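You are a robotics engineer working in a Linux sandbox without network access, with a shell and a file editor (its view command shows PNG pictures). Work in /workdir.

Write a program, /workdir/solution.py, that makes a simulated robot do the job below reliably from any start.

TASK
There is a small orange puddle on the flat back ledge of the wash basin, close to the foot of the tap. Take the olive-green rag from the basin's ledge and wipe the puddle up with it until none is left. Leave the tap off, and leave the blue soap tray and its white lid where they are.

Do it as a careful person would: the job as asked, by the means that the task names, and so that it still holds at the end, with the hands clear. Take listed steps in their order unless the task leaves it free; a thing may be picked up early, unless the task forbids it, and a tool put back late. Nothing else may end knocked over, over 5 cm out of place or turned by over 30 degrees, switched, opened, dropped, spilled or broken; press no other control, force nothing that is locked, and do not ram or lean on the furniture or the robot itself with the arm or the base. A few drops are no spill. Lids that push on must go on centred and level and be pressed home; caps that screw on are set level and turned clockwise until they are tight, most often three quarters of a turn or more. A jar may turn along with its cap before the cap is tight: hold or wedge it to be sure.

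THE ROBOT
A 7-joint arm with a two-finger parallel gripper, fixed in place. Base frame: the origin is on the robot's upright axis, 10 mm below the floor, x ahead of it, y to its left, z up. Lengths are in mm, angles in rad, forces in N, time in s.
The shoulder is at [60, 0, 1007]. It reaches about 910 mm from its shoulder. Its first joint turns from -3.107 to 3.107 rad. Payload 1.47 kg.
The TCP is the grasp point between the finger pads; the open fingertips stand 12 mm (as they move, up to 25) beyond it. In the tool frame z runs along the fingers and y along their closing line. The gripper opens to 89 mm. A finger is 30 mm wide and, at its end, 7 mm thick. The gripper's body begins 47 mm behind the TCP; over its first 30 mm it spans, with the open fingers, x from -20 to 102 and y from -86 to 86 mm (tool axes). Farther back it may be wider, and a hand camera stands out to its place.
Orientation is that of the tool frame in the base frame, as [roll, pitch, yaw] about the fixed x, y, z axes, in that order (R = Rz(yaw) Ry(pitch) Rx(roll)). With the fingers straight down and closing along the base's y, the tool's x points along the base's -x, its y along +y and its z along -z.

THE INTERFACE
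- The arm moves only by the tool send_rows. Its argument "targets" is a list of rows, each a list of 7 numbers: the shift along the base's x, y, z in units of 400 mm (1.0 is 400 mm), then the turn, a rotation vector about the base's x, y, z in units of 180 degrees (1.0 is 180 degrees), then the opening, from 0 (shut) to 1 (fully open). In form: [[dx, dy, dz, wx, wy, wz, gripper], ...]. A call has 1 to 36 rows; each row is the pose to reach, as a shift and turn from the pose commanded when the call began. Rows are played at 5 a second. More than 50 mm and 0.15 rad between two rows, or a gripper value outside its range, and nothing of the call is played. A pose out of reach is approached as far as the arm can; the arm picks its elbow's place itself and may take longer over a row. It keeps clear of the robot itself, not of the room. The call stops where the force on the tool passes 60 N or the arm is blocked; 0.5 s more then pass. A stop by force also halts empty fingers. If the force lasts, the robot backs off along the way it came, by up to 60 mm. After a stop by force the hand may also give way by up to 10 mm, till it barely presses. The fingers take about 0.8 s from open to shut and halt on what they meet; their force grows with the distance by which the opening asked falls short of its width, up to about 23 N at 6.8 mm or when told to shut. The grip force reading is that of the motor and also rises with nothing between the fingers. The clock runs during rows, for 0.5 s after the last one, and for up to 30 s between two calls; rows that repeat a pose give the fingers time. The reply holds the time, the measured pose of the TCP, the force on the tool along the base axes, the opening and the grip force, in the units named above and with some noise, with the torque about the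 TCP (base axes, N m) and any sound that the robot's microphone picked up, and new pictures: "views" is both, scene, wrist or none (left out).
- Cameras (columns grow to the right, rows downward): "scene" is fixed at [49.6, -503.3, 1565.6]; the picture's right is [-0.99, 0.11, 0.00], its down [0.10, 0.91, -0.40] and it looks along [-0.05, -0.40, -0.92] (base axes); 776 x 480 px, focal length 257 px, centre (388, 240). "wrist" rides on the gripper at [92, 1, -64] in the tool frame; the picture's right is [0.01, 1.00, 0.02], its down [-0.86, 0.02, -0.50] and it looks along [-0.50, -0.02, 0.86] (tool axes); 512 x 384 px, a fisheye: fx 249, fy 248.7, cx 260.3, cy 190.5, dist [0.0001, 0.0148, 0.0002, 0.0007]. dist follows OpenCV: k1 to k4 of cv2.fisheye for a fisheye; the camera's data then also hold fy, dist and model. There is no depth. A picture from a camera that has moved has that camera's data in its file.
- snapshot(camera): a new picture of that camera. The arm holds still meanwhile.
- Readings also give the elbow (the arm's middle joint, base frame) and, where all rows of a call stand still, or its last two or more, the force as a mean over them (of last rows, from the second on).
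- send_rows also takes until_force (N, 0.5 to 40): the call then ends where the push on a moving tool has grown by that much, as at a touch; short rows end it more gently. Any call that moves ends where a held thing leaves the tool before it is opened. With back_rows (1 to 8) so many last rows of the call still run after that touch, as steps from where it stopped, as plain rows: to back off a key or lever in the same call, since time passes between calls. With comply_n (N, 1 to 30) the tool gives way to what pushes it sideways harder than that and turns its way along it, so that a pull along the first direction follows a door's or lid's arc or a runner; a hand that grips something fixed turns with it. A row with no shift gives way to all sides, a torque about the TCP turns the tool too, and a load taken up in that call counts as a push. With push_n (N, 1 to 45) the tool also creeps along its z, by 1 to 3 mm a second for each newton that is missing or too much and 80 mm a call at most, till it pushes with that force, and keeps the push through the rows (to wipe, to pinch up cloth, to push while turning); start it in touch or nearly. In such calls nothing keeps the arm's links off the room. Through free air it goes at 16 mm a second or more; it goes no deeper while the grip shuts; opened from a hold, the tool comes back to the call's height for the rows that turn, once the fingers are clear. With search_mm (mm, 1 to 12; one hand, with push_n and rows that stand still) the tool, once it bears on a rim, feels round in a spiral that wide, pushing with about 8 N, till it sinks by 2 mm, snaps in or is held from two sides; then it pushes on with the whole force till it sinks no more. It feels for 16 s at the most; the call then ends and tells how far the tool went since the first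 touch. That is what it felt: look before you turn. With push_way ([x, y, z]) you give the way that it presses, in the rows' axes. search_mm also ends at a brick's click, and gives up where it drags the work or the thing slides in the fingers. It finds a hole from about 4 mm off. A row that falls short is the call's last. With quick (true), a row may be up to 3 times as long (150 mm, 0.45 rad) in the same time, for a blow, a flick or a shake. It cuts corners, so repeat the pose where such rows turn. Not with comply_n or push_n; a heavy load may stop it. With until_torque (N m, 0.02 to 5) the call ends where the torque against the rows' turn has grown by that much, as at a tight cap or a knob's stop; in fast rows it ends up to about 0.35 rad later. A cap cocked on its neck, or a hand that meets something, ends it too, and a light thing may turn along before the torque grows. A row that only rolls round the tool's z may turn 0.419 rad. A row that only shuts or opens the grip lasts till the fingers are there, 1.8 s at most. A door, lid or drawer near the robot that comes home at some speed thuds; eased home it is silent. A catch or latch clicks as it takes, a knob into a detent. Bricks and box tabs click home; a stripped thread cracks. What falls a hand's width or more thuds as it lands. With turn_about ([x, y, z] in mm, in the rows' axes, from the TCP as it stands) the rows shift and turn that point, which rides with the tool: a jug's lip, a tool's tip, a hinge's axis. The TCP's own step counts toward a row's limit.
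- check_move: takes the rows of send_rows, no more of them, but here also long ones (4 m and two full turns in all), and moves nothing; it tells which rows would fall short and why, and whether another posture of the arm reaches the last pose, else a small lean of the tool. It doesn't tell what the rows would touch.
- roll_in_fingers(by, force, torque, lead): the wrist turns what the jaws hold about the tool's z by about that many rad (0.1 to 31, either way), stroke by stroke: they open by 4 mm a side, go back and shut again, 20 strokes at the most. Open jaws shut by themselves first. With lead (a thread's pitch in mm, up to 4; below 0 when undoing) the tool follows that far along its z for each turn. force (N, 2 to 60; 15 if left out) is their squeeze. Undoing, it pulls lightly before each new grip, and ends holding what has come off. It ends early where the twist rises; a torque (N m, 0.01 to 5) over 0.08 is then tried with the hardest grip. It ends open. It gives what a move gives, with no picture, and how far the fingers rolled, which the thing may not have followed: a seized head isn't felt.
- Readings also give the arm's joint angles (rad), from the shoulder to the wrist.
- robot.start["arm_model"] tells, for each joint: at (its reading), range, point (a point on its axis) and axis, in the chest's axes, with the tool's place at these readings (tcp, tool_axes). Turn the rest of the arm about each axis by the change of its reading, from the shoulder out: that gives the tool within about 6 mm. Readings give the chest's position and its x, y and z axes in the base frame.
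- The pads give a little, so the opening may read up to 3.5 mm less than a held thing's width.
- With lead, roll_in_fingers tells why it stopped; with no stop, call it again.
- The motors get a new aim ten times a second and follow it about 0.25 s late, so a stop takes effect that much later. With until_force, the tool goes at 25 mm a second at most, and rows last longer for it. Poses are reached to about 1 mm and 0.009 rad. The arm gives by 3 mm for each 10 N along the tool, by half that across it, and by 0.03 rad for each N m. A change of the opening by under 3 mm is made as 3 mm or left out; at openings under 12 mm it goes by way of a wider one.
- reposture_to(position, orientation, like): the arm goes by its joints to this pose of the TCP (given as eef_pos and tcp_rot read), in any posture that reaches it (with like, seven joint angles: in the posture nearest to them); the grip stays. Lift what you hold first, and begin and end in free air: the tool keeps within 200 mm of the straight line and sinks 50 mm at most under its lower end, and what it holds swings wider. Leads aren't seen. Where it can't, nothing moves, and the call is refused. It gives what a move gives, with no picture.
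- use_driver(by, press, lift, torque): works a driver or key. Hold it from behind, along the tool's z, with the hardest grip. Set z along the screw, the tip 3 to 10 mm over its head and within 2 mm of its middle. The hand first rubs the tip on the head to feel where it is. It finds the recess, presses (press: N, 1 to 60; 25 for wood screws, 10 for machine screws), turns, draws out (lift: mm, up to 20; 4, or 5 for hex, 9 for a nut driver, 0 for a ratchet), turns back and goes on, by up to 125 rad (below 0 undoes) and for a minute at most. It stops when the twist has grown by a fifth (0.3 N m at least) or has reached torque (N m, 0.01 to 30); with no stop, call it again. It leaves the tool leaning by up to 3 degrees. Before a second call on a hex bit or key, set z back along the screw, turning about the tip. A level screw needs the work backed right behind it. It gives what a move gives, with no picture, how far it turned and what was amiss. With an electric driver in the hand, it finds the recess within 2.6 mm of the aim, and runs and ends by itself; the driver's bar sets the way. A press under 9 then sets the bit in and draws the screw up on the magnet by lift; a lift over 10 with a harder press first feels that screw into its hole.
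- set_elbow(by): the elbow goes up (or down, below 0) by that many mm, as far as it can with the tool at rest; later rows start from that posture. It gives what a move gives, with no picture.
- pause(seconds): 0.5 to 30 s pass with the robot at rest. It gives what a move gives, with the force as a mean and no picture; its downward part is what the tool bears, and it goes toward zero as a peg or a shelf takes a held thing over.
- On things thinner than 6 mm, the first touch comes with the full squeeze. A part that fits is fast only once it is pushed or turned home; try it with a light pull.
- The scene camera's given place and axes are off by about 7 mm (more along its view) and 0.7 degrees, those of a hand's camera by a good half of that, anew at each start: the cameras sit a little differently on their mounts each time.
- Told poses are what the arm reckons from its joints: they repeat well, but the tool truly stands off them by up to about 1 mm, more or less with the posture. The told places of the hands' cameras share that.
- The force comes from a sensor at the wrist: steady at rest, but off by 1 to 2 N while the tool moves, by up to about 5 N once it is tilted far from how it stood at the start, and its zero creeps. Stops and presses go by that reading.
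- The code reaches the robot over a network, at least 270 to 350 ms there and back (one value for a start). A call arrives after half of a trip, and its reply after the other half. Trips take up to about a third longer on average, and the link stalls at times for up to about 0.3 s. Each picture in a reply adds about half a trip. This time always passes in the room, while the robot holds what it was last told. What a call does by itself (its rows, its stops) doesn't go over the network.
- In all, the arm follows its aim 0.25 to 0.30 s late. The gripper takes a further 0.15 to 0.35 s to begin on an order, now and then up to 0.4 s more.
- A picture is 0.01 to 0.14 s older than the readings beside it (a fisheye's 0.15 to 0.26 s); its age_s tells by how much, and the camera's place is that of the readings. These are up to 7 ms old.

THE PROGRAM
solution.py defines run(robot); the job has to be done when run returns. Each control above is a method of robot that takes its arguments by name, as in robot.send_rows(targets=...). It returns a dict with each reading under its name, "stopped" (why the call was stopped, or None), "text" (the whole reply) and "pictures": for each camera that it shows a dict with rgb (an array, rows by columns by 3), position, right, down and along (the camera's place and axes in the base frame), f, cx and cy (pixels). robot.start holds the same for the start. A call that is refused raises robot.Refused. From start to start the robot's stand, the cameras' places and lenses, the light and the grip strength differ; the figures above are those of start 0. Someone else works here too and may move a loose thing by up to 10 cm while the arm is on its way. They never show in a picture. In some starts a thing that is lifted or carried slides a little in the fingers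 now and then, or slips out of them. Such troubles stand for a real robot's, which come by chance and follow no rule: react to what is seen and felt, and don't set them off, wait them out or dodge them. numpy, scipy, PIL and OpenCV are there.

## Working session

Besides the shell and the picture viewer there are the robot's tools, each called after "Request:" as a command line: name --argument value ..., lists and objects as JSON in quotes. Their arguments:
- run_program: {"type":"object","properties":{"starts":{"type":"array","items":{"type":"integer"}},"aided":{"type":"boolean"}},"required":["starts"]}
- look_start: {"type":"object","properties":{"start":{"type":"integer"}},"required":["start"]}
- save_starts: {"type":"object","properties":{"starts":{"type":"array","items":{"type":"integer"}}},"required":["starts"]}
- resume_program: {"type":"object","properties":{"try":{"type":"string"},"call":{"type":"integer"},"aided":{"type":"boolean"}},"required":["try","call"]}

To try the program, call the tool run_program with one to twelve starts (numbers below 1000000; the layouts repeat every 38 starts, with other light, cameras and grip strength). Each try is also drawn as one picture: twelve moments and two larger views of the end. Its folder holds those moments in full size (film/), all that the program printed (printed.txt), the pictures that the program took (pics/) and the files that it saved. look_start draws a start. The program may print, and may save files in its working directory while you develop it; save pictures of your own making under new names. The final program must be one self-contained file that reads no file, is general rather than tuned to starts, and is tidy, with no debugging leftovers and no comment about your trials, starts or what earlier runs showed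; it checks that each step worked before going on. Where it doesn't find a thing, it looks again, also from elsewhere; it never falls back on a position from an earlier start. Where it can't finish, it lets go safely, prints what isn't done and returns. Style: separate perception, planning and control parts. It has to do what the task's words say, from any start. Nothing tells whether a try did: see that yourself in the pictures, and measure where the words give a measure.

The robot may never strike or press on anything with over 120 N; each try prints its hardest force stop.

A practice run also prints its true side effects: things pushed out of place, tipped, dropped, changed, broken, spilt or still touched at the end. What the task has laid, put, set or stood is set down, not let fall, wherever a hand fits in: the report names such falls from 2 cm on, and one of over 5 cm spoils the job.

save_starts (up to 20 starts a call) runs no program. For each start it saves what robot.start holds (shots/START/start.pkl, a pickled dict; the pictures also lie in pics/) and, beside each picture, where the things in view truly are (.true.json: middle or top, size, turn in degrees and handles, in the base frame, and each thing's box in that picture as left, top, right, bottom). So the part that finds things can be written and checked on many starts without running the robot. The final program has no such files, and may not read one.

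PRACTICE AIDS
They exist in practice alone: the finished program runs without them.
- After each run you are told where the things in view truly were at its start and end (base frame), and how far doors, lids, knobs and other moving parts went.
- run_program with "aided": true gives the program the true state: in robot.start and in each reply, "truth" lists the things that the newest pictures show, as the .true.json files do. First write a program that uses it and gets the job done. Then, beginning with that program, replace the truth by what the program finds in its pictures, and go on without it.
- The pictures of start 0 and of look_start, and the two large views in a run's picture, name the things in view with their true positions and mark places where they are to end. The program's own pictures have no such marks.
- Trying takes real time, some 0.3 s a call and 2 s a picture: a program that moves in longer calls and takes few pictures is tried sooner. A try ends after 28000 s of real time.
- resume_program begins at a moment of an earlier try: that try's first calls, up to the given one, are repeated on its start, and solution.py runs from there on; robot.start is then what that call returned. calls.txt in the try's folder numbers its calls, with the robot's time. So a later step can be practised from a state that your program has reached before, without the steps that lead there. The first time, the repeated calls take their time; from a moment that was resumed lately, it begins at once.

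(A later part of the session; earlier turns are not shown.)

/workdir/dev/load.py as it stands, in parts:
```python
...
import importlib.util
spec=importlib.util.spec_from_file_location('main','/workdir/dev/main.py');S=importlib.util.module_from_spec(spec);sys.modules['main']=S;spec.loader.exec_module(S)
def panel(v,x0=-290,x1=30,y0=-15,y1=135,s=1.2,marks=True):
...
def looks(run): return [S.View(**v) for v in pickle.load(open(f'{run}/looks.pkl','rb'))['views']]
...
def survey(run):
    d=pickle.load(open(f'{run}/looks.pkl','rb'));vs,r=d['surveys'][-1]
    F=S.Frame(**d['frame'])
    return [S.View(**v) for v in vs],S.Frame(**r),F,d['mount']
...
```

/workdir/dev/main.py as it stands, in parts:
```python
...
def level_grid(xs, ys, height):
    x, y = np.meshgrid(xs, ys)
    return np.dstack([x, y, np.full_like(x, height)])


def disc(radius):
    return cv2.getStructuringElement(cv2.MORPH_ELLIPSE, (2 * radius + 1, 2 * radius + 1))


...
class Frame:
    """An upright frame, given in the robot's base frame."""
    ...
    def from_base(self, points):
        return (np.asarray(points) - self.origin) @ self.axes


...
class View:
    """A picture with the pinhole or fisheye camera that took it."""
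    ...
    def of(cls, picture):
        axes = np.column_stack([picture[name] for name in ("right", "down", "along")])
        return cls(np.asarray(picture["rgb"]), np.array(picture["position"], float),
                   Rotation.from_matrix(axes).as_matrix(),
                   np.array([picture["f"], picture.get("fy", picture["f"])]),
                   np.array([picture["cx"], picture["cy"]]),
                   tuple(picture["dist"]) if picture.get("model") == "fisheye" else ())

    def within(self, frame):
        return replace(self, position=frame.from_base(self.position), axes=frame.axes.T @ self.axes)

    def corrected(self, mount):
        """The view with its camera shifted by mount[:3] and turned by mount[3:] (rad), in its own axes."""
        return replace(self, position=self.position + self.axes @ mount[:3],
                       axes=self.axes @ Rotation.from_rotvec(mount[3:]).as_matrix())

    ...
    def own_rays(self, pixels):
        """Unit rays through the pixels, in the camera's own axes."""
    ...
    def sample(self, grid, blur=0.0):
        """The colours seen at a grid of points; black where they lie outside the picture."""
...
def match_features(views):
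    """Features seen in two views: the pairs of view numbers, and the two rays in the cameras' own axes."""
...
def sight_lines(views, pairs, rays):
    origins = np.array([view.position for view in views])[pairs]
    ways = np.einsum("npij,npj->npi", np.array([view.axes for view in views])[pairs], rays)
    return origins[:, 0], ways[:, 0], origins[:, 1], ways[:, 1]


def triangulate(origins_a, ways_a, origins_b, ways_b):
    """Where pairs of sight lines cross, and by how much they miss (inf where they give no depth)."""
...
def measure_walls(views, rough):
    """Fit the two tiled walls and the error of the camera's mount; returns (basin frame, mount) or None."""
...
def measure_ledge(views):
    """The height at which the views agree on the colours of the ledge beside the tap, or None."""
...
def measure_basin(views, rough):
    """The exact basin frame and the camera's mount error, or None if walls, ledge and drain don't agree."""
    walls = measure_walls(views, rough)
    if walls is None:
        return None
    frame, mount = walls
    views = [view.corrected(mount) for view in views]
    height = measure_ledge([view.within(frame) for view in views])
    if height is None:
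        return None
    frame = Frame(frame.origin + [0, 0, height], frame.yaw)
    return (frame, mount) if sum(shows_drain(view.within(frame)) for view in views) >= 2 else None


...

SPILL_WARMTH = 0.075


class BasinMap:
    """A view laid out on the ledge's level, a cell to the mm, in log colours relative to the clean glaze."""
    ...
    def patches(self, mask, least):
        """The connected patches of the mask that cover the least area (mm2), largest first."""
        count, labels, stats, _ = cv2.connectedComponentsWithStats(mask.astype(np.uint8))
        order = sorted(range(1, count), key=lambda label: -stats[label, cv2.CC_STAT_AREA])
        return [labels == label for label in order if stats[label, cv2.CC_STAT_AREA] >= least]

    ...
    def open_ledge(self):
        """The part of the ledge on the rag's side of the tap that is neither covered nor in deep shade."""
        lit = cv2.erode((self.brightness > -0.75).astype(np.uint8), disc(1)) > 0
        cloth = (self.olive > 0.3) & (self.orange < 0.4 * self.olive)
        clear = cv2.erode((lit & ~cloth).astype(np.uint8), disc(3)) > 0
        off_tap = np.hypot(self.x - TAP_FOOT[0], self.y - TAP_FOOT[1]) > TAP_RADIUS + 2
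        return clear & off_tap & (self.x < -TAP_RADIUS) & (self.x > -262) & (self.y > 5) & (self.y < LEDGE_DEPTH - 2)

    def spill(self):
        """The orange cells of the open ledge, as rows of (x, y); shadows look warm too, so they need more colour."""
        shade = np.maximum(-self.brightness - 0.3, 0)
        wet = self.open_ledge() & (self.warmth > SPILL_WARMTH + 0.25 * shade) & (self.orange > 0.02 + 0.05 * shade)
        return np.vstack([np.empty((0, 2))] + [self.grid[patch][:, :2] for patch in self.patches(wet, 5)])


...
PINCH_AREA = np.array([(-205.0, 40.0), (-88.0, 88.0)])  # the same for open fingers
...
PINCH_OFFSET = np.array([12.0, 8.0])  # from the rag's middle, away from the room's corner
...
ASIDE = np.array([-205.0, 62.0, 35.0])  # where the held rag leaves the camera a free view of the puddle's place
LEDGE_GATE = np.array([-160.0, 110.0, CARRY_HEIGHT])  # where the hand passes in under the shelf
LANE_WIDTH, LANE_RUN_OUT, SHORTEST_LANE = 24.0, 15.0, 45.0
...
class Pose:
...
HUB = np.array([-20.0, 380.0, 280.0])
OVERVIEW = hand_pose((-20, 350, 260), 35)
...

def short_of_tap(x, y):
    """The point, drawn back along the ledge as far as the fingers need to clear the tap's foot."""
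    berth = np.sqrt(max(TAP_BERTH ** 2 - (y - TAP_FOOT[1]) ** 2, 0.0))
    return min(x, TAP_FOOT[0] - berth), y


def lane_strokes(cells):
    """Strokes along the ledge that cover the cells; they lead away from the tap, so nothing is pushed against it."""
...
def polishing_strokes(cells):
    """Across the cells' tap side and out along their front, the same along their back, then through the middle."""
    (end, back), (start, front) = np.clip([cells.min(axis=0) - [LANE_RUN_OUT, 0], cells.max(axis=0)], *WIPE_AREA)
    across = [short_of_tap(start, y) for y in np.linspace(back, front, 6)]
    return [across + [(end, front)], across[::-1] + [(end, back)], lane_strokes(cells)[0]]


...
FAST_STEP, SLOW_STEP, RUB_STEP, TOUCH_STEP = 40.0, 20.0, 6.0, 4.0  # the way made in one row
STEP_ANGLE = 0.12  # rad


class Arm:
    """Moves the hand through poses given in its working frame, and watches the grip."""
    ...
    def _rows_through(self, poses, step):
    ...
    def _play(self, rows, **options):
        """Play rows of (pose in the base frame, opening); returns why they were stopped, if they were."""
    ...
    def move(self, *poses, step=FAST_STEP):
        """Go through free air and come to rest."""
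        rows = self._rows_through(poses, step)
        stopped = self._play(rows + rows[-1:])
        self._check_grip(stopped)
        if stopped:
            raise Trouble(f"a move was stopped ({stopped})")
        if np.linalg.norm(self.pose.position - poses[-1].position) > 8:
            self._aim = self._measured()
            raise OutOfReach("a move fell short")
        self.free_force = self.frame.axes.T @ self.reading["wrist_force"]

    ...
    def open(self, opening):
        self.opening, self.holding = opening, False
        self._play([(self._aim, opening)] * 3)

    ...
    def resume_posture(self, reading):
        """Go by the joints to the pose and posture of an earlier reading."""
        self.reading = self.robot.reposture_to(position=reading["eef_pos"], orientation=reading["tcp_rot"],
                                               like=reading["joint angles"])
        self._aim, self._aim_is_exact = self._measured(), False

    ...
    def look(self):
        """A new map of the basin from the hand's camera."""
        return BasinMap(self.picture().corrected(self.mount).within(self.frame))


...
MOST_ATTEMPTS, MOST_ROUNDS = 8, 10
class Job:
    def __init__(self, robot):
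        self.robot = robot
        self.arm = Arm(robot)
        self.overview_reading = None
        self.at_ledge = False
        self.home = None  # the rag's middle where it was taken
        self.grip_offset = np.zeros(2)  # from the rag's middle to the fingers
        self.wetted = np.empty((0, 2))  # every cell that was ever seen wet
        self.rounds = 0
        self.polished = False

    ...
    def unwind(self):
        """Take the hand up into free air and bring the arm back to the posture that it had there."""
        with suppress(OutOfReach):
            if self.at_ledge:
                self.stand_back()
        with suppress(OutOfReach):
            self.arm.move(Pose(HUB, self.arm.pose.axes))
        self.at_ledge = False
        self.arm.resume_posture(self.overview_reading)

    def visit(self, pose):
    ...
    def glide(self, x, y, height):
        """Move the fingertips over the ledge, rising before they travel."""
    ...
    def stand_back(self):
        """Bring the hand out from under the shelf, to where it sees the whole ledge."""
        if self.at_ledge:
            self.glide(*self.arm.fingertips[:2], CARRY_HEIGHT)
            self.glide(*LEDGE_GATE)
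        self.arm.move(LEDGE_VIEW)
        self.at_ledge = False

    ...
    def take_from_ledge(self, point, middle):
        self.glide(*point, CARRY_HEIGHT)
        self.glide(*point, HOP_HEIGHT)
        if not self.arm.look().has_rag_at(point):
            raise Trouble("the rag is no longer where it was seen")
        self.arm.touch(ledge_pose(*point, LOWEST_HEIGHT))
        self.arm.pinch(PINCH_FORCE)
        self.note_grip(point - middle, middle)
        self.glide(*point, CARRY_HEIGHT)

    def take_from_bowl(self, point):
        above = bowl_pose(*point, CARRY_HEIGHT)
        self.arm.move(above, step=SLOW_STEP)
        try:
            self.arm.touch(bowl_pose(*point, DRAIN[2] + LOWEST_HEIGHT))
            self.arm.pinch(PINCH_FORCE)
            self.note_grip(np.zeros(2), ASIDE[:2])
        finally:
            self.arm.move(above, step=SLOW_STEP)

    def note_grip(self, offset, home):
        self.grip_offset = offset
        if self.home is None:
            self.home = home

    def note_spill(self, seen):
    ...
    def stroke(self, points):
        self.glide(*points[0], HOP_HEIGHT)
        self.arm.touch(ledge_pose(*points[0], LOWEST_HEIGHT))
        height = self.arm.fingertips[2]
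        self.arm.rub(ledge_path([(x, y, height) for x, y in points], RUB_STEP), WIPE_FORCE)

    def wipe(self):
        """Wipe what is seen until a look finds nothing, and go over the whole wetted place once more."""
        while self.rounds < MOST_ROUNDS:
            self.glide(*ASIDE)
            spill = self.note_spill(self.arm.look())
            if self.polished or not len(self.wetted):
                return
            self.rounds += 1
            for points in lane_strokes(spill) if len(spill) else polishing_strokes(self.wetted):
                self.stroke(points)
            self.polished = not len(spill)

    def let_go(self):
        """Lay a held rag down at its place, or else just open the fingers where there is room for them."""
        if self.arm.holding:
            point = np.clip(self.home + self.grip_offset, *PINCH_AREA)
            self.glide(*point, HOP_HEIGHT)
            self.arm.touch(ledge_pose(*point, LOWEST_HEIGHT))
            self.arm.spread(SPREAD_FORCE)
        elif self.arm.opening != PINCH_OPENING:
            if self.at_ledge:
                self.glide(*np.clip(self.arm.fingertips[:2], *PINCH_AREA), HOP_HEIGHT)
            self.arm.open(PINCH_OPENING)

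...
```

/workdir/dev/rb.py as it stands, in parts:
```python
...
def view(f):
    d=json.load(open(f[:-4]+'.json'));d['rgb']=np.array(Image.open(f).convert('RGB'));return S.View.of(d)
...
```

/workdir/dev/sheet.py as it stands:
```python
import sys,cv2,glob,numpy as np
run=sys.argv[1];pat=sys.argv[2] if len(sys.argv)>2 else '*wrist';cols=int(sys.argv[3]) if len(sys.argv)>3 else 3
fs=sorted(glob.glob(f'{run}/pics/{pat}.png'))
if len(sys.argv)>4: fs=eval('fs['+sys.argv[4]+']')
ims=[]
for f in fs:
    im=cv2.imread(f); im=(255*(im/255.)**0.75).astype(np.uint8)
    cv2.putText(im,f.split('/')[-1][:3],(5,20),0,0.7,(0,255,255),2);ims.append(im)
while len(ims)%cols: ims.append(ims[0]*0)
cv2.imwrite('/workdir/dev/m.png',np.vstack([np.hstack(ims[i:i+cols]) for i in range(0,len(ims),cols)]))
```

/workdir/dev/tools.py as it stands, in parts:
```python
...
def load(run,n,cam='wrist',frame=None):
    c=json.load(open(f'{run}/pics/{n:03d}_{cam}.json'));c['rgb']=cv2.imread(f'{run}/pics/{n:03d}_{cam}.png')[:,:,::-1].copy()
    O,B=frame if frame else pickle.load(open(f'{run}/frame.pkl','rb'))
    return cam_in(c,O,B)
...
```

```bash
cd /workdir && cat > dev/sv.py <<'E'
from load import *
from itertools import combinations
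from multiprocessing import Pool
np.set_printoptions(precision=2,suppress=True,linewidth=200)
def one(r):
    V,rough,F,mount=survey(r);V=V[:6]
    pairs,rays=S.match_features(V)
    P,g=S.triangulate(*S.sight_lines([v.within(F) for v in V],pairs,rays))
    u=(g<8)&(P[:,2]>30)&(P[:,2]<400)
    nb=(u&(abs(P[:,1])<90)&(abs(P[:,0])<500)).sum();ns=(u&(abs(P[:,0]+303)<90)&(P[:,1]>20)).sum()
    w=S.measure_walls(V,rough)
    if w is None: return f'{r} back {nb} side {ns} WALLS FAIL'
    f,m=w;W=[v.corrected(m).within(f) for v in V]
    def ag(h):
        grid=S.level_grid(np.arange(-150.0,-28),np.arange(12.0,108),h);ps=[]
        for v in W:
            l=np.log(v.sample(grid)+4);t=l[...,0]-l[...,2];p=(cv2.GaussianBlur(t,(0,0),1.5)-cv2.GaussianBlur(t,(0,0),6)).ravel();ps.append(p/np.linalg.norm(p))
        return np.mean([a@b for a,b in combinations(ps,2)])
    sc,h=max((ag(h),h) for h in np.arange(-70.,71))
    f2=S.Frame(f.origin+[0,0,h],f.yaw);dr=[]
    for v in V:
        v=v.corrected(m).within(f2);t=np.arange(-52.0,53,2);a=S.level_grid(t,t,0.);rad=np.linalg.norm(a,axis=-1);l=v.sample(S.DRAIN+a)[...,2]
        dr.append(np.percentile(l[rad<28],85)/np.percentile(l[(rad>42)&(rad<52)],20))
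    return f'{r[5:]} back {nb} side {ns} mount {np.abs(m/S.MOUNT_SPREAD).max():.1f} ledge {sc:.2f} {h} drain {np.array(dr)} d {F.from_base(f2.origin)}'
if __name__=='__main__':
    cv2.setNumThreads(1)
    runs=[r for a in sys.argv[1:] for r in sorted(glob.glob(f'runs/{a}_*'))]
    with Pool(4) as p:
        for o in p.map(one,runs): print(o)
E
python3 dev/sv.py 023 021
```

```text
023_start26 back 445 side 296 mount 2.9 ledge 0.98 -2.0 drain [0.49 0.49 0.47 0.64 0.5  0.5 ] d [0. 0. 0.]
023_start27 back 459 side 132 mount 1.9 ledge 0.97 2.0 drain [0.43 0.51 0.51 0.66 0.52 0.57] d [0. 0. 0.]
023_start28 back 214 side 131 mount 4.4 ledge 0.96 3.0 drain [0.39 0.47 0.46 0.58 0.48 0.49] d [0. 0. 0.]
023_start29 back 349 side 168 mount 2.2 ledge 0.90 9.0 drain [0.43 0.48 0.47 0.57 0.49 0.63] d [0. 0. 0.]
023_start30 back 526 side 236 mount 1.0 ledge 0.96 2.0 drain [0.43 0.49 0.49 0.57 0.47 0.53] d [0. 0. 0.]
023_start31 back 265 side 109 mount 1.4 ledge 0.90 18.0 drain [0.42 0.48 0.47 0.73 0.5  0.52] d [0. 0. 0.]
023_start32 back 96 side 189 mount 1.7 ledge 0.96 8.0 drain [0.5  0.49 0.47 0.58 0.48 0.51] d [0. 0. 0.]
023_start33 back 477 side 185 mount 2.8 ledge 0.97 2.0 drain [0.45 0.49 0.5  0.59 0.48 0.52] d [0. 0. 0.]
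runs/023_start34 back 41 side 243 WALLS FAIL
023_start35 back 237 side 109 mount 2.2 ledge 0.96 8.0 drain [0.45 0.53 0.5  0.64 0.51 0.56] d [0. 0. 0.]
023_start36 back 215 side 124 mount 2.5 ledge 0.92 -4.0 drain [0.44 0.5  0.52 0.63 0.52 0.54] d [0. 0. 0.]
023_start37 back 270 side 96 mount 2.9 ledge 0.97 5.0 drain [0.43 0.49 0.48 0.57 0.47 0.51] d [0. 0. 0.]
021_start0 back 333 side 123 mount 1.5 ledge 0.95 10.0 drain [0.45 0.51 0.5  0.7  0.52 0.56] d [0. 0. 0.]
021_start10 back 244 side 117 mount 1.5 ledge 0.97 20.0 drain [0.45 0.48 0.5  0.58 0.48 0.54] d [0. 0. 0.]
021_start13 back 275 side 104 mount 2.3 ledge 0.93 -4.0 drain [0.43 0.48 0.49 0.53 0.47 0.52] d [0. 0. 0.]
021_start18 back 121 side 222 mount 2.8 ledge 0.93 18.0 drain [0.48 0.53 0.51 0.42 0.51 0.61] d [0. 0. 0.]
021_start2 back 136 side 206 mount 2.1 ledge 0.93 17.0 drain [0.43 0.49 0.49 0.39 0.45 0.51] d [0. 0. 0.]
021_start20 back 102 side 38 mount 0.9 ledge 0.97 12.0 drain [0.47 0.5  0.5  0.59 0.49 0.53] d [0. 0. 0.]
021_start25 back 629 side 221 mount 2.0 ledge 0.97 12.0 drain [0.46 0.5  0.48 0.58 0.5  0.54] d [0. 0. 0.]
021_start3 back 481 side 194 mount 1.3 ledge 0.97 24.0 drain [0.43 0.49 0.47 0.72 0.53 0.53] d [0. 0. 0.]
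021_start4 back 350 side 81 mount 1.5 ledge 0.96 28.0 drain [0.43 0.49 0.46 0.6  0.48 0.52] d [0. 0. 0.]
021_start8 back 478 side 170 mount 1.9 ledge 0.96 13.0 drain [0.43 0.51 0.49 0.55 0.47 0.49] d [0. 0. 0.]
021_start9 back 160 side 30 mount 1.9 ledge 0.92 16.0 drain [0.39 0.44 0.42 0.5  0.43 0.45] d [0. 0. 0.]
```

```bash
cd /workdir && python3 dev/sheet.py runs/023_start34 '*wrist' 3 1:7 && cat dev/fe.py
```

```text
from load import *
for r in sorted(glob.glob(f'runs/{sys.argv[1]}_*')):
    s=int(r.split('start')[1])
    try: vs,ro,F,m=survey(r)
    except IndexError: continue
    print(s,len(vs),F.from_base(ragtruth(s%38)).round(1),round(F.yaw-trueframe(s).yaw,1),end='; ')
```

View /workdir/dev/m.png

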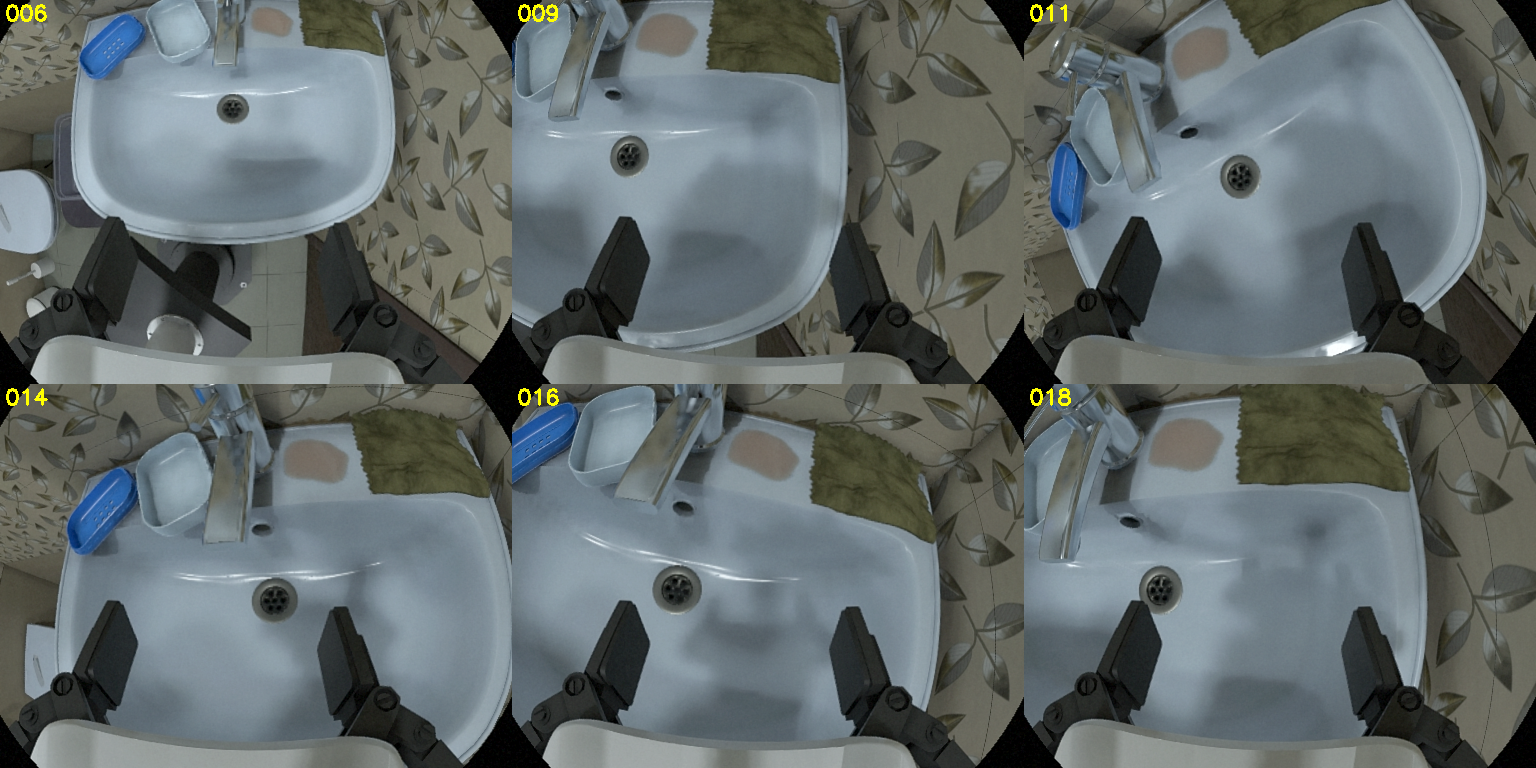

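```bash
cd /workdir && cat > dev/t.py <<'E'
from load import *
from scipy.spatial.transform import Rotation as R
np.set_printoptions(precision=1,suppress=True,linewidth=200)
X=[];cams=[]
for f in glob.glob('shots/*/start.pkl'):
    s=pickle.load(open(f,'rb'));v=S.View.of(s['pictures']['wrist']);A=R.from_euler('xyz',s['tcp_rot']).as_matrix()
    p=(v.position-s['eef_pos'])@A;M=A.T@v.axes
    top=M@v.own_rays([v.centre[0],0.]);
    X.append((np.degrees(np.arctan2(-M[0,2],M[2,2])),np.degrees(np.arctan2(top[0],top[2])),np.degrees(np.arcsin(M[1,2])),*p,v.focal[0],int(f.split('/')[1])))
    cams.append((p,M,v.focal,v.centre,v.fisheye))
X=np.array(sorted(X));print(np.percentile(X,[0,5,25,50,75,95,100],axis=0));print(X[-12:]);print(X[:5])
pickle.dump(cams,open('dev/cams.pkl','wb'))
for r in sorted(glob.glob('runs/023_*')):
    d=json.load(open(r+'/pics/000_wrist.json'));a=np.array(d['along']);print(r[-2:],round(np.degrees(np.arccos(-a[2])),1),d['f'],end='; ')
E
python3 dev/t.py
```

```text
[[ 26.3   6.8  -4.   83.2  -6.9 -68.3 222.8   0. ]
 [ 26.6   9.   -3.6  84.2  -6.5 -67.9 226.3   5.2]
 [ 28.8  11.4  -2.1  86.3  -5.  -66.5 238.4  66.2]
 [ 31.6  14.1  -0.2  89.1  -1.8 -64.7 245.9 107.5]
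 [ 33.9  16.3   1.9  91.5   2.4 -62.8 252.7 151.8]
 [ 35.6  20.9   3.6  93.6   5.4 -61.7 263.9 284. ]
 [ 36.2  24.2   3.9  95.4   5.8 -61.1 269.2 392. ]]
[[ 35.1  14.2  -3.2  83.6  -6.5 -63.7 229.4  23. ]
 [ 35.2  10.9   2.7  85.2  -4.9 -63.7 245.9  63. ]
 [ 35.2   9.   -0.2  87.8  -6.9 -63.  239.  129. ]
 [ 35.5  13.2   1.8  85.9  -2.7 -61.4 235.5 125. ]
 [ 35.6   9.6   0.3  90.5  -1.2 -67.9 259.1 194. ]
 [ 35.6   9.6   1.1  88.3   5.4 -62.4 253.2 156. ]
 [ 35.6   9.6  -2.1  85.6  -0.4 -64.7 245.7 215. ]
 [ 35.6  10.1  -1.9  86.3   0.5 -67.5 241.3  91. ]
 [ 35.6  10.2   3.6  88.9   1.8 -68.3 238.5  18. ]
 [ 35.8  13.   -2.   86.4  -5.7 -66.5 235.2 161. ]
 [ 35.8   8.4  -3.6  90.9  -2.  -61.1 247.5  20. ]
 [ 36.2   6.9   3.1  93.1  -6.2 -64.2 262.9 124. ]]
[[ 26.3  22.3   2.   86.8  -1.  -66.6 234.5  19. ]
 [ 26.3  20.6   1.4  89.8   0.2 -65.4 242.6 392. ]
 [ 26.4  24.2  -3.1  93.1  -5.1 -63.8 225.7  94. ]
 [ 26.4  19.    1.1  88.4  -6.5 -62.7 227.9   6. ]
 [ 26.4  14.6   0.4  93.6  -5.8 -66.  258.8 114. ]]
26 31.3 235.8; 27 32.1 236.4; 28 34.7 245.8; 29 28.9 243.2; 30 28.0 227.1; 31 28.7 262.0; 32 36.0 247.8; 33 26.8 234.8; 34 36.1 265.2; 35 33.6 246.7; 36 32.3 254.1; 37 31.6 251.7; 
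```

```bash
cd /workdir && cat > dev/t.py <<'E'
from load import *
np.set_printoptions(precision=1,suppress=True,linewidth=200)
tap={26:(624,279,945),27:(356,-636,946),28:(369,-516,949),29:(333,-606,955),30:(388,-570,950),31:(318,-637,947),32:(259,-662,957),33:(294,-638,949),34:(614,287,952),35:(360,-629,956),36:(356,-512,945),37:(347,-625,952)}
rag={26:(747,132,842),27:(225,-776,843),28:(243,-661,846),29:(205,-749,852),30:(269,-720,847),31:(176,-766,844),32:(112,-785,853),33:(149,-764,846),34:(740,142,848),35:(229,-769,853),36:(228,-655,842),37:(219,-768,849)}
for s in tap:
    V,rough,F,mount=survey(f'runs/023_start{s}');print(s,len(V),F.from_base(tap[s]),F.from_base(rag[s]))
V,rough,F,mount=survey('runs/023_start34')
pairs,rays=S.match_features(V)
P,g=S.triangulate(*S.sight_lines([v.within(F) for v in V],pairs,rays))
u=(g<8)&(P[:,2]>30)&(P[:,2]<400);b=u&(abs(P[:,1])<90)&(abs(P[:,0])<500)
print(b.sum(),np.bincount(pairs[b].ravel(),minlength=9))
E
python3 dev/t.py; sed -n 1,60p dev/ik.py; cat dev/mkf.py dev/faults.py
```

```text
26 6 [ -0.9  52.1 107. ] [-192.5   50.4    4. ]
27 6 [ -1.   51.2 104. ] [-192.7   49.5    1. ]
28 6 [  1.3  51.6 106. ] [-190.8   48.     3. ]
29 6 [ -1.4  48.8 106. ] [-193.4   49.9    3. ]
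30 6 [  0.9  52.2 108. ] [-190.6   50.1    5. ]
31 6 [  0.9  54.9 109. ] [-190.9   50.8    6. ]
32 6 [  2.  50. 109.] [-189.6   47.6    5. ]
33 6 [ -1.2  50.1 107. ] [-193.3   48.     4. ]
34 9 [ -1.3  51.1 108. ] [-193.4   49.6    4. ]
35 6 [ -0.6  50.9 108. ] [-192.3   48.9    5. ]
36 6 [ -0.6  53.  109. ] [-192.5   50.3    6. ]
37 6 [  1.1  51.3 107. ] [-190.8   47.9    4. ]
238 [ 11  26  28  85  64  24  84  39 115]
from load import *
def kin(s):
    d,_=st(s);T=trueframe(s);return Kin(d,T.origin,T.axes),np.array(d['joint angles'],float)
def follow(K,q,poses,w=None):
    out=[];path=[]
    for p in poses:
        _,_,t0,R0=K.fk(q);rv=Rot.from_matrix(p.axes@R0.T).as_rotvec();n=int(max(np.linalg.norm(p.position-t0)/15,np.linalg.norm(rv)/.05))+1
        for k in range(1,n+1):
            tp=t0+(p.position-t0)*k/n;tR=Rot.from_rotvec(rv*k/n).as_matrix()@R0
            for _ in range(3):
                P,A,t,R=K.fk(q);J=np.vstack([np.cross(A,t-P).T/1000,A.T*.3])
                e=np.r_[(tp-t)/1000,Rot.from_matrix(tR@R.T).as_rotvec()*.3]
                q=q+J.T@np.linalg.solve(J@J.T+1e-5*np.eye(6),e)
            path.append(np.r_[q,np.linalg.svd(J)[1][-1]])
        out.append((q.copy(),K.fk(q)[0][3]))
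    return out,np.array(path)
def sim(s,poses):
    K,q=kin(s);R=K.fk(q)[3]
    o,_=follow(K,q,[S.Pose(S.HUB,R)]);q=o[-1][0]
    o,_=follow(K,q,S.turn_to_wall(R,q[6])+[poses[0]])
    return follow(K,o[-1][0],poses)
if __name__=='__main__':
    H=S.hand_pose
    C={'old':[S.OVERVIEW]+S.SURVEY_VIEWS+[S.LEDGE_VIEW],
     'new':[S.OVERVIEW,H((-150,260,150),40,-10),H((-110,250,130),35,0,25),H((-30,250,110),55,15),H((-70,240,70),55,10,-25),H((-130,220,80),45,0),S.LEDGE_VIEW]}
    for n,P in C.items():
        for s in(3,10,13,20,9,4,0,18):
            o,p=sim(s,P)
            print(n,s,'elbZ',[int(e[2]) for q,e in o],'q6',[round(float(q[5]),1) for q,e in o],'q5 %.1f %.1f q7 %.1f %.1f sv %.3f'%(p[:,4].min(),p[:,4].max(),p[:,6].min(),p[:,6].max(),p[:,7].min()))
import sys,pickle
T=[]
for a in sys.argv[1:]:
    s,n=a.split('=');T.append(([float(x) for x in pickle.load(open(f'shots/{s}/start.pkl','rb'))['pictures']['scene']['position']],n))
open('solution.py','w').write(''.join(open(f'dev/{f}.py').read() for f in('main','dbg','faults'))+f'_TABLE={T}\n')

def _drop(job):
    arm=job.arm
    arm._play([(arm._aim,0.35)]*3); o=arm.opening; arm.opening=0.35; arm.holding=False
    t=arm.fingertips; arm.move(ledge_pose(t[0]-5,t[1]+25,58)); arm.opening=0.0
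    arm._play([(arm._aim,0.0)]*3); arm.holding=True
    print('INJECTED drop at',t,'width',arm.reading['gripper_width']); arm._check_grip('drop')
def _scenario(name):
    kind,*a=name.split(':'); a=[float(x) for x in a]
    stroke=Job.stroke; n=[0]
    if kind=='drop':
        def s(self,p):
            n[0]+=1
            if n[0]==a[0]:
                self.glide(a[1],a[2],a[3]); _drop(self)
            stroke(self,p)
        Job.stroke=s
    if kind=='reach':
        def s(self,p):
            n[0]+=1
            if n[0]==a[0]: raise OutOfReach('INJECTED')
            stroke(self,p)
        Job.stroke=s
    if kind=='soak':
        rub=Arm.rub
        def r(self,*x):
            n[0]+=1
            if n[0]==1: self.robot.pause(seconds=a[0])
            rub(self,*x)
        Arm.rub=r
    if kind=='surv':
        Job.do=lambda self:(self.survey(),self.arm.look())
    if kind=='wind':
        SURVEY_VIEWS[:]=[hand_pose((-60, 270, 170), 55), hand_pose((-150, 260, 120), 60, -20), hand_pose((-110, 250, 130), a[0], 0, 25),hand_pose((-50, 250, 110), 65, 25), hand_pose((-110, 250, 110), 55, 0, -25)]
        mv=Arm.move
        def m(self,*p,**k):
            try: mv(self,*p,**k)
            except Trouble as e: print(repr(e),self.reading['text'][:420].replace('\n',' | ')); raise
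        Arm.move=m
        Job.do=lambda self:(self.survey(),self.arm.look())
    if kind=='look':
        fb=find_basin
        def f(v):
            n[0]+=1; r=fb(v); print('find',len(v),r)
            return None if n[0]<=a[0] else r
        globals()['find_basin']=f
        mb=measure_basin
        globals()['measure_basin']=lambda v,r: mb(v,r) if len(v)>6 else None
        Job.do=lambda self:(self.survey(),self.arm.look(),print(self.arm.frame))
_run2=run
def run(robot):
    p=np.array(robot.start['pictures']['scene']['position'])
    _scenario(min(_TABLE,key=lambda e:np.linalg.norm(p-e[0]))[1]); _run2(robot)
```

```bash
cd /workdir && python3 - <<'E'
s=open('dev/main.py').read()
def rep(a,b):
    global s
    assert s.count(a)==1,(s.count(a),a)
    s=s.replace(a,b)
# shortfall check
rep('''STEP_ANGLE = 0.12  # rad
''','''STEP_ANGLE = 0.12  # rad
REACH_TOLERANCE = 8.0
MOST_GIVE = 12.0  # how far the pose that the robot aims at may lie beyond the measured one while the hand presses
''')
rep('''        rows = self._rows_through(poses, step)
        stopped = self._play(rows + rows[-1:])
''','''        tolerance = REACH_TOLERANCE if self._aim_is_exact else REACH_TOLERANCE + MOST_GIVE
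        rows = self._rows_through(poses, step)
        stopped = self._play(rows + rows[-1:])
''')
rep("poses[-1].position) > 8:","poses[-1].position) > tolerance:")
# unwind
rep('''        """Take the hand up into free air and bring the arm back to the posture that it had there."""
        with suppress(OutOfReach):
            if self.at_ledge:
                self.stand_back()
        with suppress(OutOfReach):
            self.arm.move(Pose(HUB, self.arm.pose.axes))
        self.at_ledge = False
        self.arm.resume_posture(self.overview_reading)
''','''        """Take the hand up into free air and, if there is a way, bring the arm back to the posture it had there."""
        with suppress(OutOfReach):
            if self.at_ledge:
                self.stand_back()
        self.at_ledge = False
        for pose in (Pose(HUB, self.arm.pose.axes), OVERVIEW):
            with suppress(OutOfReach):
                self.arm.move(pose)
            with suppress(self.robot.Refused):
                self.arm.resume_posture(self.overview_reading)
                return
''')
# glint
rep('''SPILL_WARMTH = 0.075
''','''SPILL_WARMTH = 0.075
DEEP_SHADE, GLINT = -0.75, 0.25
''')
rep('''        """The part of the ledge on the rag's side of the tap that is neither covered nor in deep shade."""
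        lit = cv2.erode((self.brightness > -0.75).astype(np.uint8), disc(1)) > 0
''','''        """The part of the ledge on the rag's side of the tap that is not covered, in deep shade or glinting."""
        lit = cv2.erode(((self.brightness > DEEP_SHADE) & (self.brightness < GLINT)).astype(np.uint8), disc(1)) > 0
''')
# gate
rep("LEDGE_GATE = np.array([-160.0,","LEDGE_GATE = np.array([-185.0,")
# polishing in the last round
rep('''            for points in lane_strokes(spill) if len(spill) else polishing_strokes(self.wetted):
                self.stroke(points)
            self.polished = not len(spill)
''','''            finishing = not len(spill) or self.rounds == MOST_ROUNDS
            for points in polishing_strokes(self.wetted) if finishing else lane_strokes(spill):
                self.stroke(points)
            self.polished = finishing
''')
# landing point
rep('''def short_of_tap(x, y):''','''def landing_point(home, held):
    """Where the fingers set the rag down, from the side to which it hangs while it is held aside."""
    lean = 0.0 if held is None else held[:, 0].mean() - ASIDE[0]
    return np.clip(home + PINCH_OFFSET - [lean, 0], *PINCH_AREA)


def short_of_tap(x, y):''')
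rep('''        self.grip_offset = np.zeros(2)  # from the rag's middle to the fingers
''','')
rep("self.note_grip(point - middle, middle)","self.note_home(middle)")
rep("self.note_grip(np.zeros(2), ASIDE[:2])","self.note_home(ASIDE[:2])")
rep('''    def note_grip(self, offset, home):
        self.grip_offset = offset
        if self.home is None:
            self.home = home
''','''    def note_home(self, place):
        if self.home is None:
            self.home = place
''')
rep('''            point = np.clip(self.home + self.grip_offset, *PINCH_AREA)
''','''            self.glide(*ASIDE)
            point = landing_point(self.home, self.arm.look().rag())
''')
open('dev/main.py','w').write(s)
E
cat > dev/t.py <<'E'
from load import *
from multiprocessing import Pool
def one(r):
    V,rough,F,m=survey(r);W=[v.corrected(m).within(F) for v in V]
    sp=[len(S.BasinMap(v).spill()) for v in looks(r)]
    return r[5:],S.measure_ledge(W),S.measure_ledge(W[-3:]),sp
if __name__=='__main__':
    cv2.setNumThreads(1)
    with Pool(4) as p:
        for o in p.map(one,sorted(glob.glob('runs/02[134]_*')+glob.glob('runs/01[34]_*'))): print(*o)
E
python3 dev/t.py
```

```text
013_start1 0.0 0.0 [3693, 3655, 3680, 0, 0, 0]
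013_start10 0.0 -1.0 [3616, 3629, 3594, 0, 0, 0]
013_start13 0.0 0.0 [3744, 3735, 3761, 0, 0, 0]
013_start2 0.0 0.0 [3733, 3714, 3745, 0, 0, 0]
013_start21 0.0 0.0 [3705, 3679, 3733, 0, 0, 0]
013_start4 0.0 1.0 [3691, 3655, 3625, 0, 0, 0]
013_start5 0.0 0.0 [3668, 3626, 3678, 0, 0, 0]
013_start9 0.0 0.0 [3662, 3634, 3609, 0, 0, 0]
014_start44 0.0 0.0 [3637, 3593, 3574, 0, 0, 0]
014_start45 0.0 0.0 [3654, 3666, 3593, 0, 0, 0]
014_start49 0.0 -1.0 [3610, 3617, 3573, 0, 0, 0, 0, 0, 0, 0, 0]
014_start50 0.0 0.0 [3697, 3689, 3655, 0, 0, 0]
014_start52 0.0 -1.0 [3684, 3670, 3645, 0, 0, 0]
014_start53 0.0 0.0 [3659, 3660, 3627, 0, 0, 0]
014_start54 0.0 1.0 [3751, 3723, 3733, 0, 0, 0]
014_start55 0.0 1.0 [3649, 3639, 3613, 0, 0, 0]
014_start60 0.0 0.0 [3699, 3692, 3626, 0, 0, 0]
014_start61 0.0 0.0 [3647, 3633, 3635, 0, 0, 0]
014_start62 0.0 0.0 [3690, 3672, 3657, 0, 0, 0, 0, 0, 0, 0, 0]
014_start63 0.0 0.0 [3587, 3569, 3573, 0, 0, 0]
021_start0 0.0 0.0 [3709]
021_start10 0.0 0.0 [3593]
021_start13 0.0 0.0 [3637]
021_start18 0.0 0.0 [3526]
021_start2 0.0 1.0 [3540]
021_start20 0.0 0.0 [3630]
021_start25 0.0 0.0 [3649]
021_start3 0.0 1.0 [3789]
021_start4 0.0 0.0 [3696]
021_start8 0.0 0.0 [3658]
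021_start9 0.0 0.0 [3659]
023_start26 0.0 0.0 [3623, 3592, 3630, 0, 0, 0]
023_start27 0.0 0.0 [3654, 3610, 3633, 0, 0, 0]
023_start28 0.0 0.0 [3653, 3652, 3653, 0, 0, 0]
023_start29 0.0 0.0 [3636, 3642, 3603, 0, 0, 0, 0, 89]
023_start30 0.0 1.0 [3702, 3685, 3668, 0, 0, 0]
023_start31 0.0 0.0 [3861, 3704, 3810, 0, 0, 0]
023_start32 0.0 0.0 [3676, 3662, 5312, 0, 0, 0, 0, 0, 0, 0]
023_start33 0.0 0.0 [3622, 3617, 3532, 0, 0, 0]
023_start34 0.0 1.0 [3613, 3611, 3552, 0, 0, 0]
023_start35 0.0 0.0 [3715, 3725, 3674, 0, 0, 0, 0, 0]
023_start36 0.0 1.0 [3704, 3667, 3680, 0, 0, 0]
023_start37 0.0 0.0 [3705, 3691, 3679, 0, 0, 0, 0, 0, 0, 0, 0, 0, 0]
024_start27 0.0 1.0 [3669, 3641, 3592, 0, 0, 0]
024_start29 0.0 -1.0 [3607, 3616, 3564, 0, 0, 0]
024_start32 0.0 0.0 [3680, 3677, 3657, 0, 0, 0]
024_start35 0.0 -1.0 [3692, 3677, 3642, 0, 0, 0]
```

```bash
cd /workdir && cat > dev/t.py <<'E'
from load import *
from multiprocessing import Pool
def one(r):
    out=[]
    for i,v in enumerate(looks(r)):
        m=S.BasinMap(v);o=m.open_ledge();sp=m.spill()
        if len(sp)>1500:
            k=(sp-m.grid[0,0,:2]).astype(int)
            out.append(('wet',float(np.median(m.warmth[k[:,1],k[:,0]])),float(np.median(m.brightness[k[:,1],k[:,0]])),float(np.median(m.orange[k[:,1],k[:,0]]))))
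        else:
            sh=np.maximum(-m.brightness-.3,0)
            out.append(('dry',[len(m.patches(o&(m.warmth>w+k*sh)&(m.orange>.02+.05*sh),5))>0 for w,k in[(.075,.15),(.075,.25),(.075,.35),(.075,.45),(.06,.45),(.05,.45),(.04,.45)]]))
    return out
if __name__=='__main__':
    cv2.setNumThreads(1)
    with Pool(4) as p: O=sum(p.map(one,sorted(glob.glob('runs/02[34]_*')+glob.glob('runs/01[34]_*'))),[])
    print('wet warmth/brightness/orange',np.percentile([o[1:] for o in O if o[0]=='wet'],[0,50,100],axis=0).round(2))
    D=np.array([o[1] for o in O if o[0]=='dry']);print(len(D),D.sum(0))
E
python3 dev/t.py
```

```text
wet warmth/brightness/orange [[ 0.3 -0.5  0.1]
 [ 0.4 -0.3  0.2]
 [ 0.5 -0.2  0.2]]
133 [10  1  0  0  2  4 15]
```

```bash
cd /workdir && python3 - <<'E'
s=open('dev/main.py').read()
def rep(a,b):
    global s
    assert s.count(a)==1,(s.count(a),a)
    s=s.replace(a,b)
rep("SPILL_WARMTH + 0.25 * shade","SPILL_WARMTH + 0.4 * shade")
rep("height = measure_ledge([view.within(frame) for view in views])","height = measure_ledge([view.within(frame) for view in views[-3:]])")
open('dev/main.py','w').write(s)
E
awk 'length>120{print FILENAME": "FNR": "length}' dev/main.py; diff dev/main_v023.py dev/main.py | grep -c '^[<>]'; cp dev/main.py solution.py; python3 -B -c "import solution; print('ok')"; md5sum solution.py; python3 -c "print([(s,s%38) for s in range(1000,1040)])"
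```

```text
51
ok
4c819dcea0ba9b8dc1bae53c5714dea6  solution.py
[(1000, 12), (1001, 13), (1002, 14), (1003, 15), (1004, 16), (1005, 17), (1006, 18), (1007, 19), (1008, 20), (1009, 21), (1010, 22), (1011, 23), (1012, 24), (1013, 25), (1014, 26), (1015, 27), (1016, 28), (1017, 29), (1018, 30), (1019, 31), (1020, 32), (1021, 33), (1022, 34), (1023, 35), (1024, 36), (1025, 37), (1026, 0), (1027, 1), (1028, 2), (1029, 3), (1030, 4), (1031, 5), (1032, 6), (1033, 7), (1034, 8), (1035, 9), (1036, 10), (1037, 11), (1038, 12), (1039, 13)]
```

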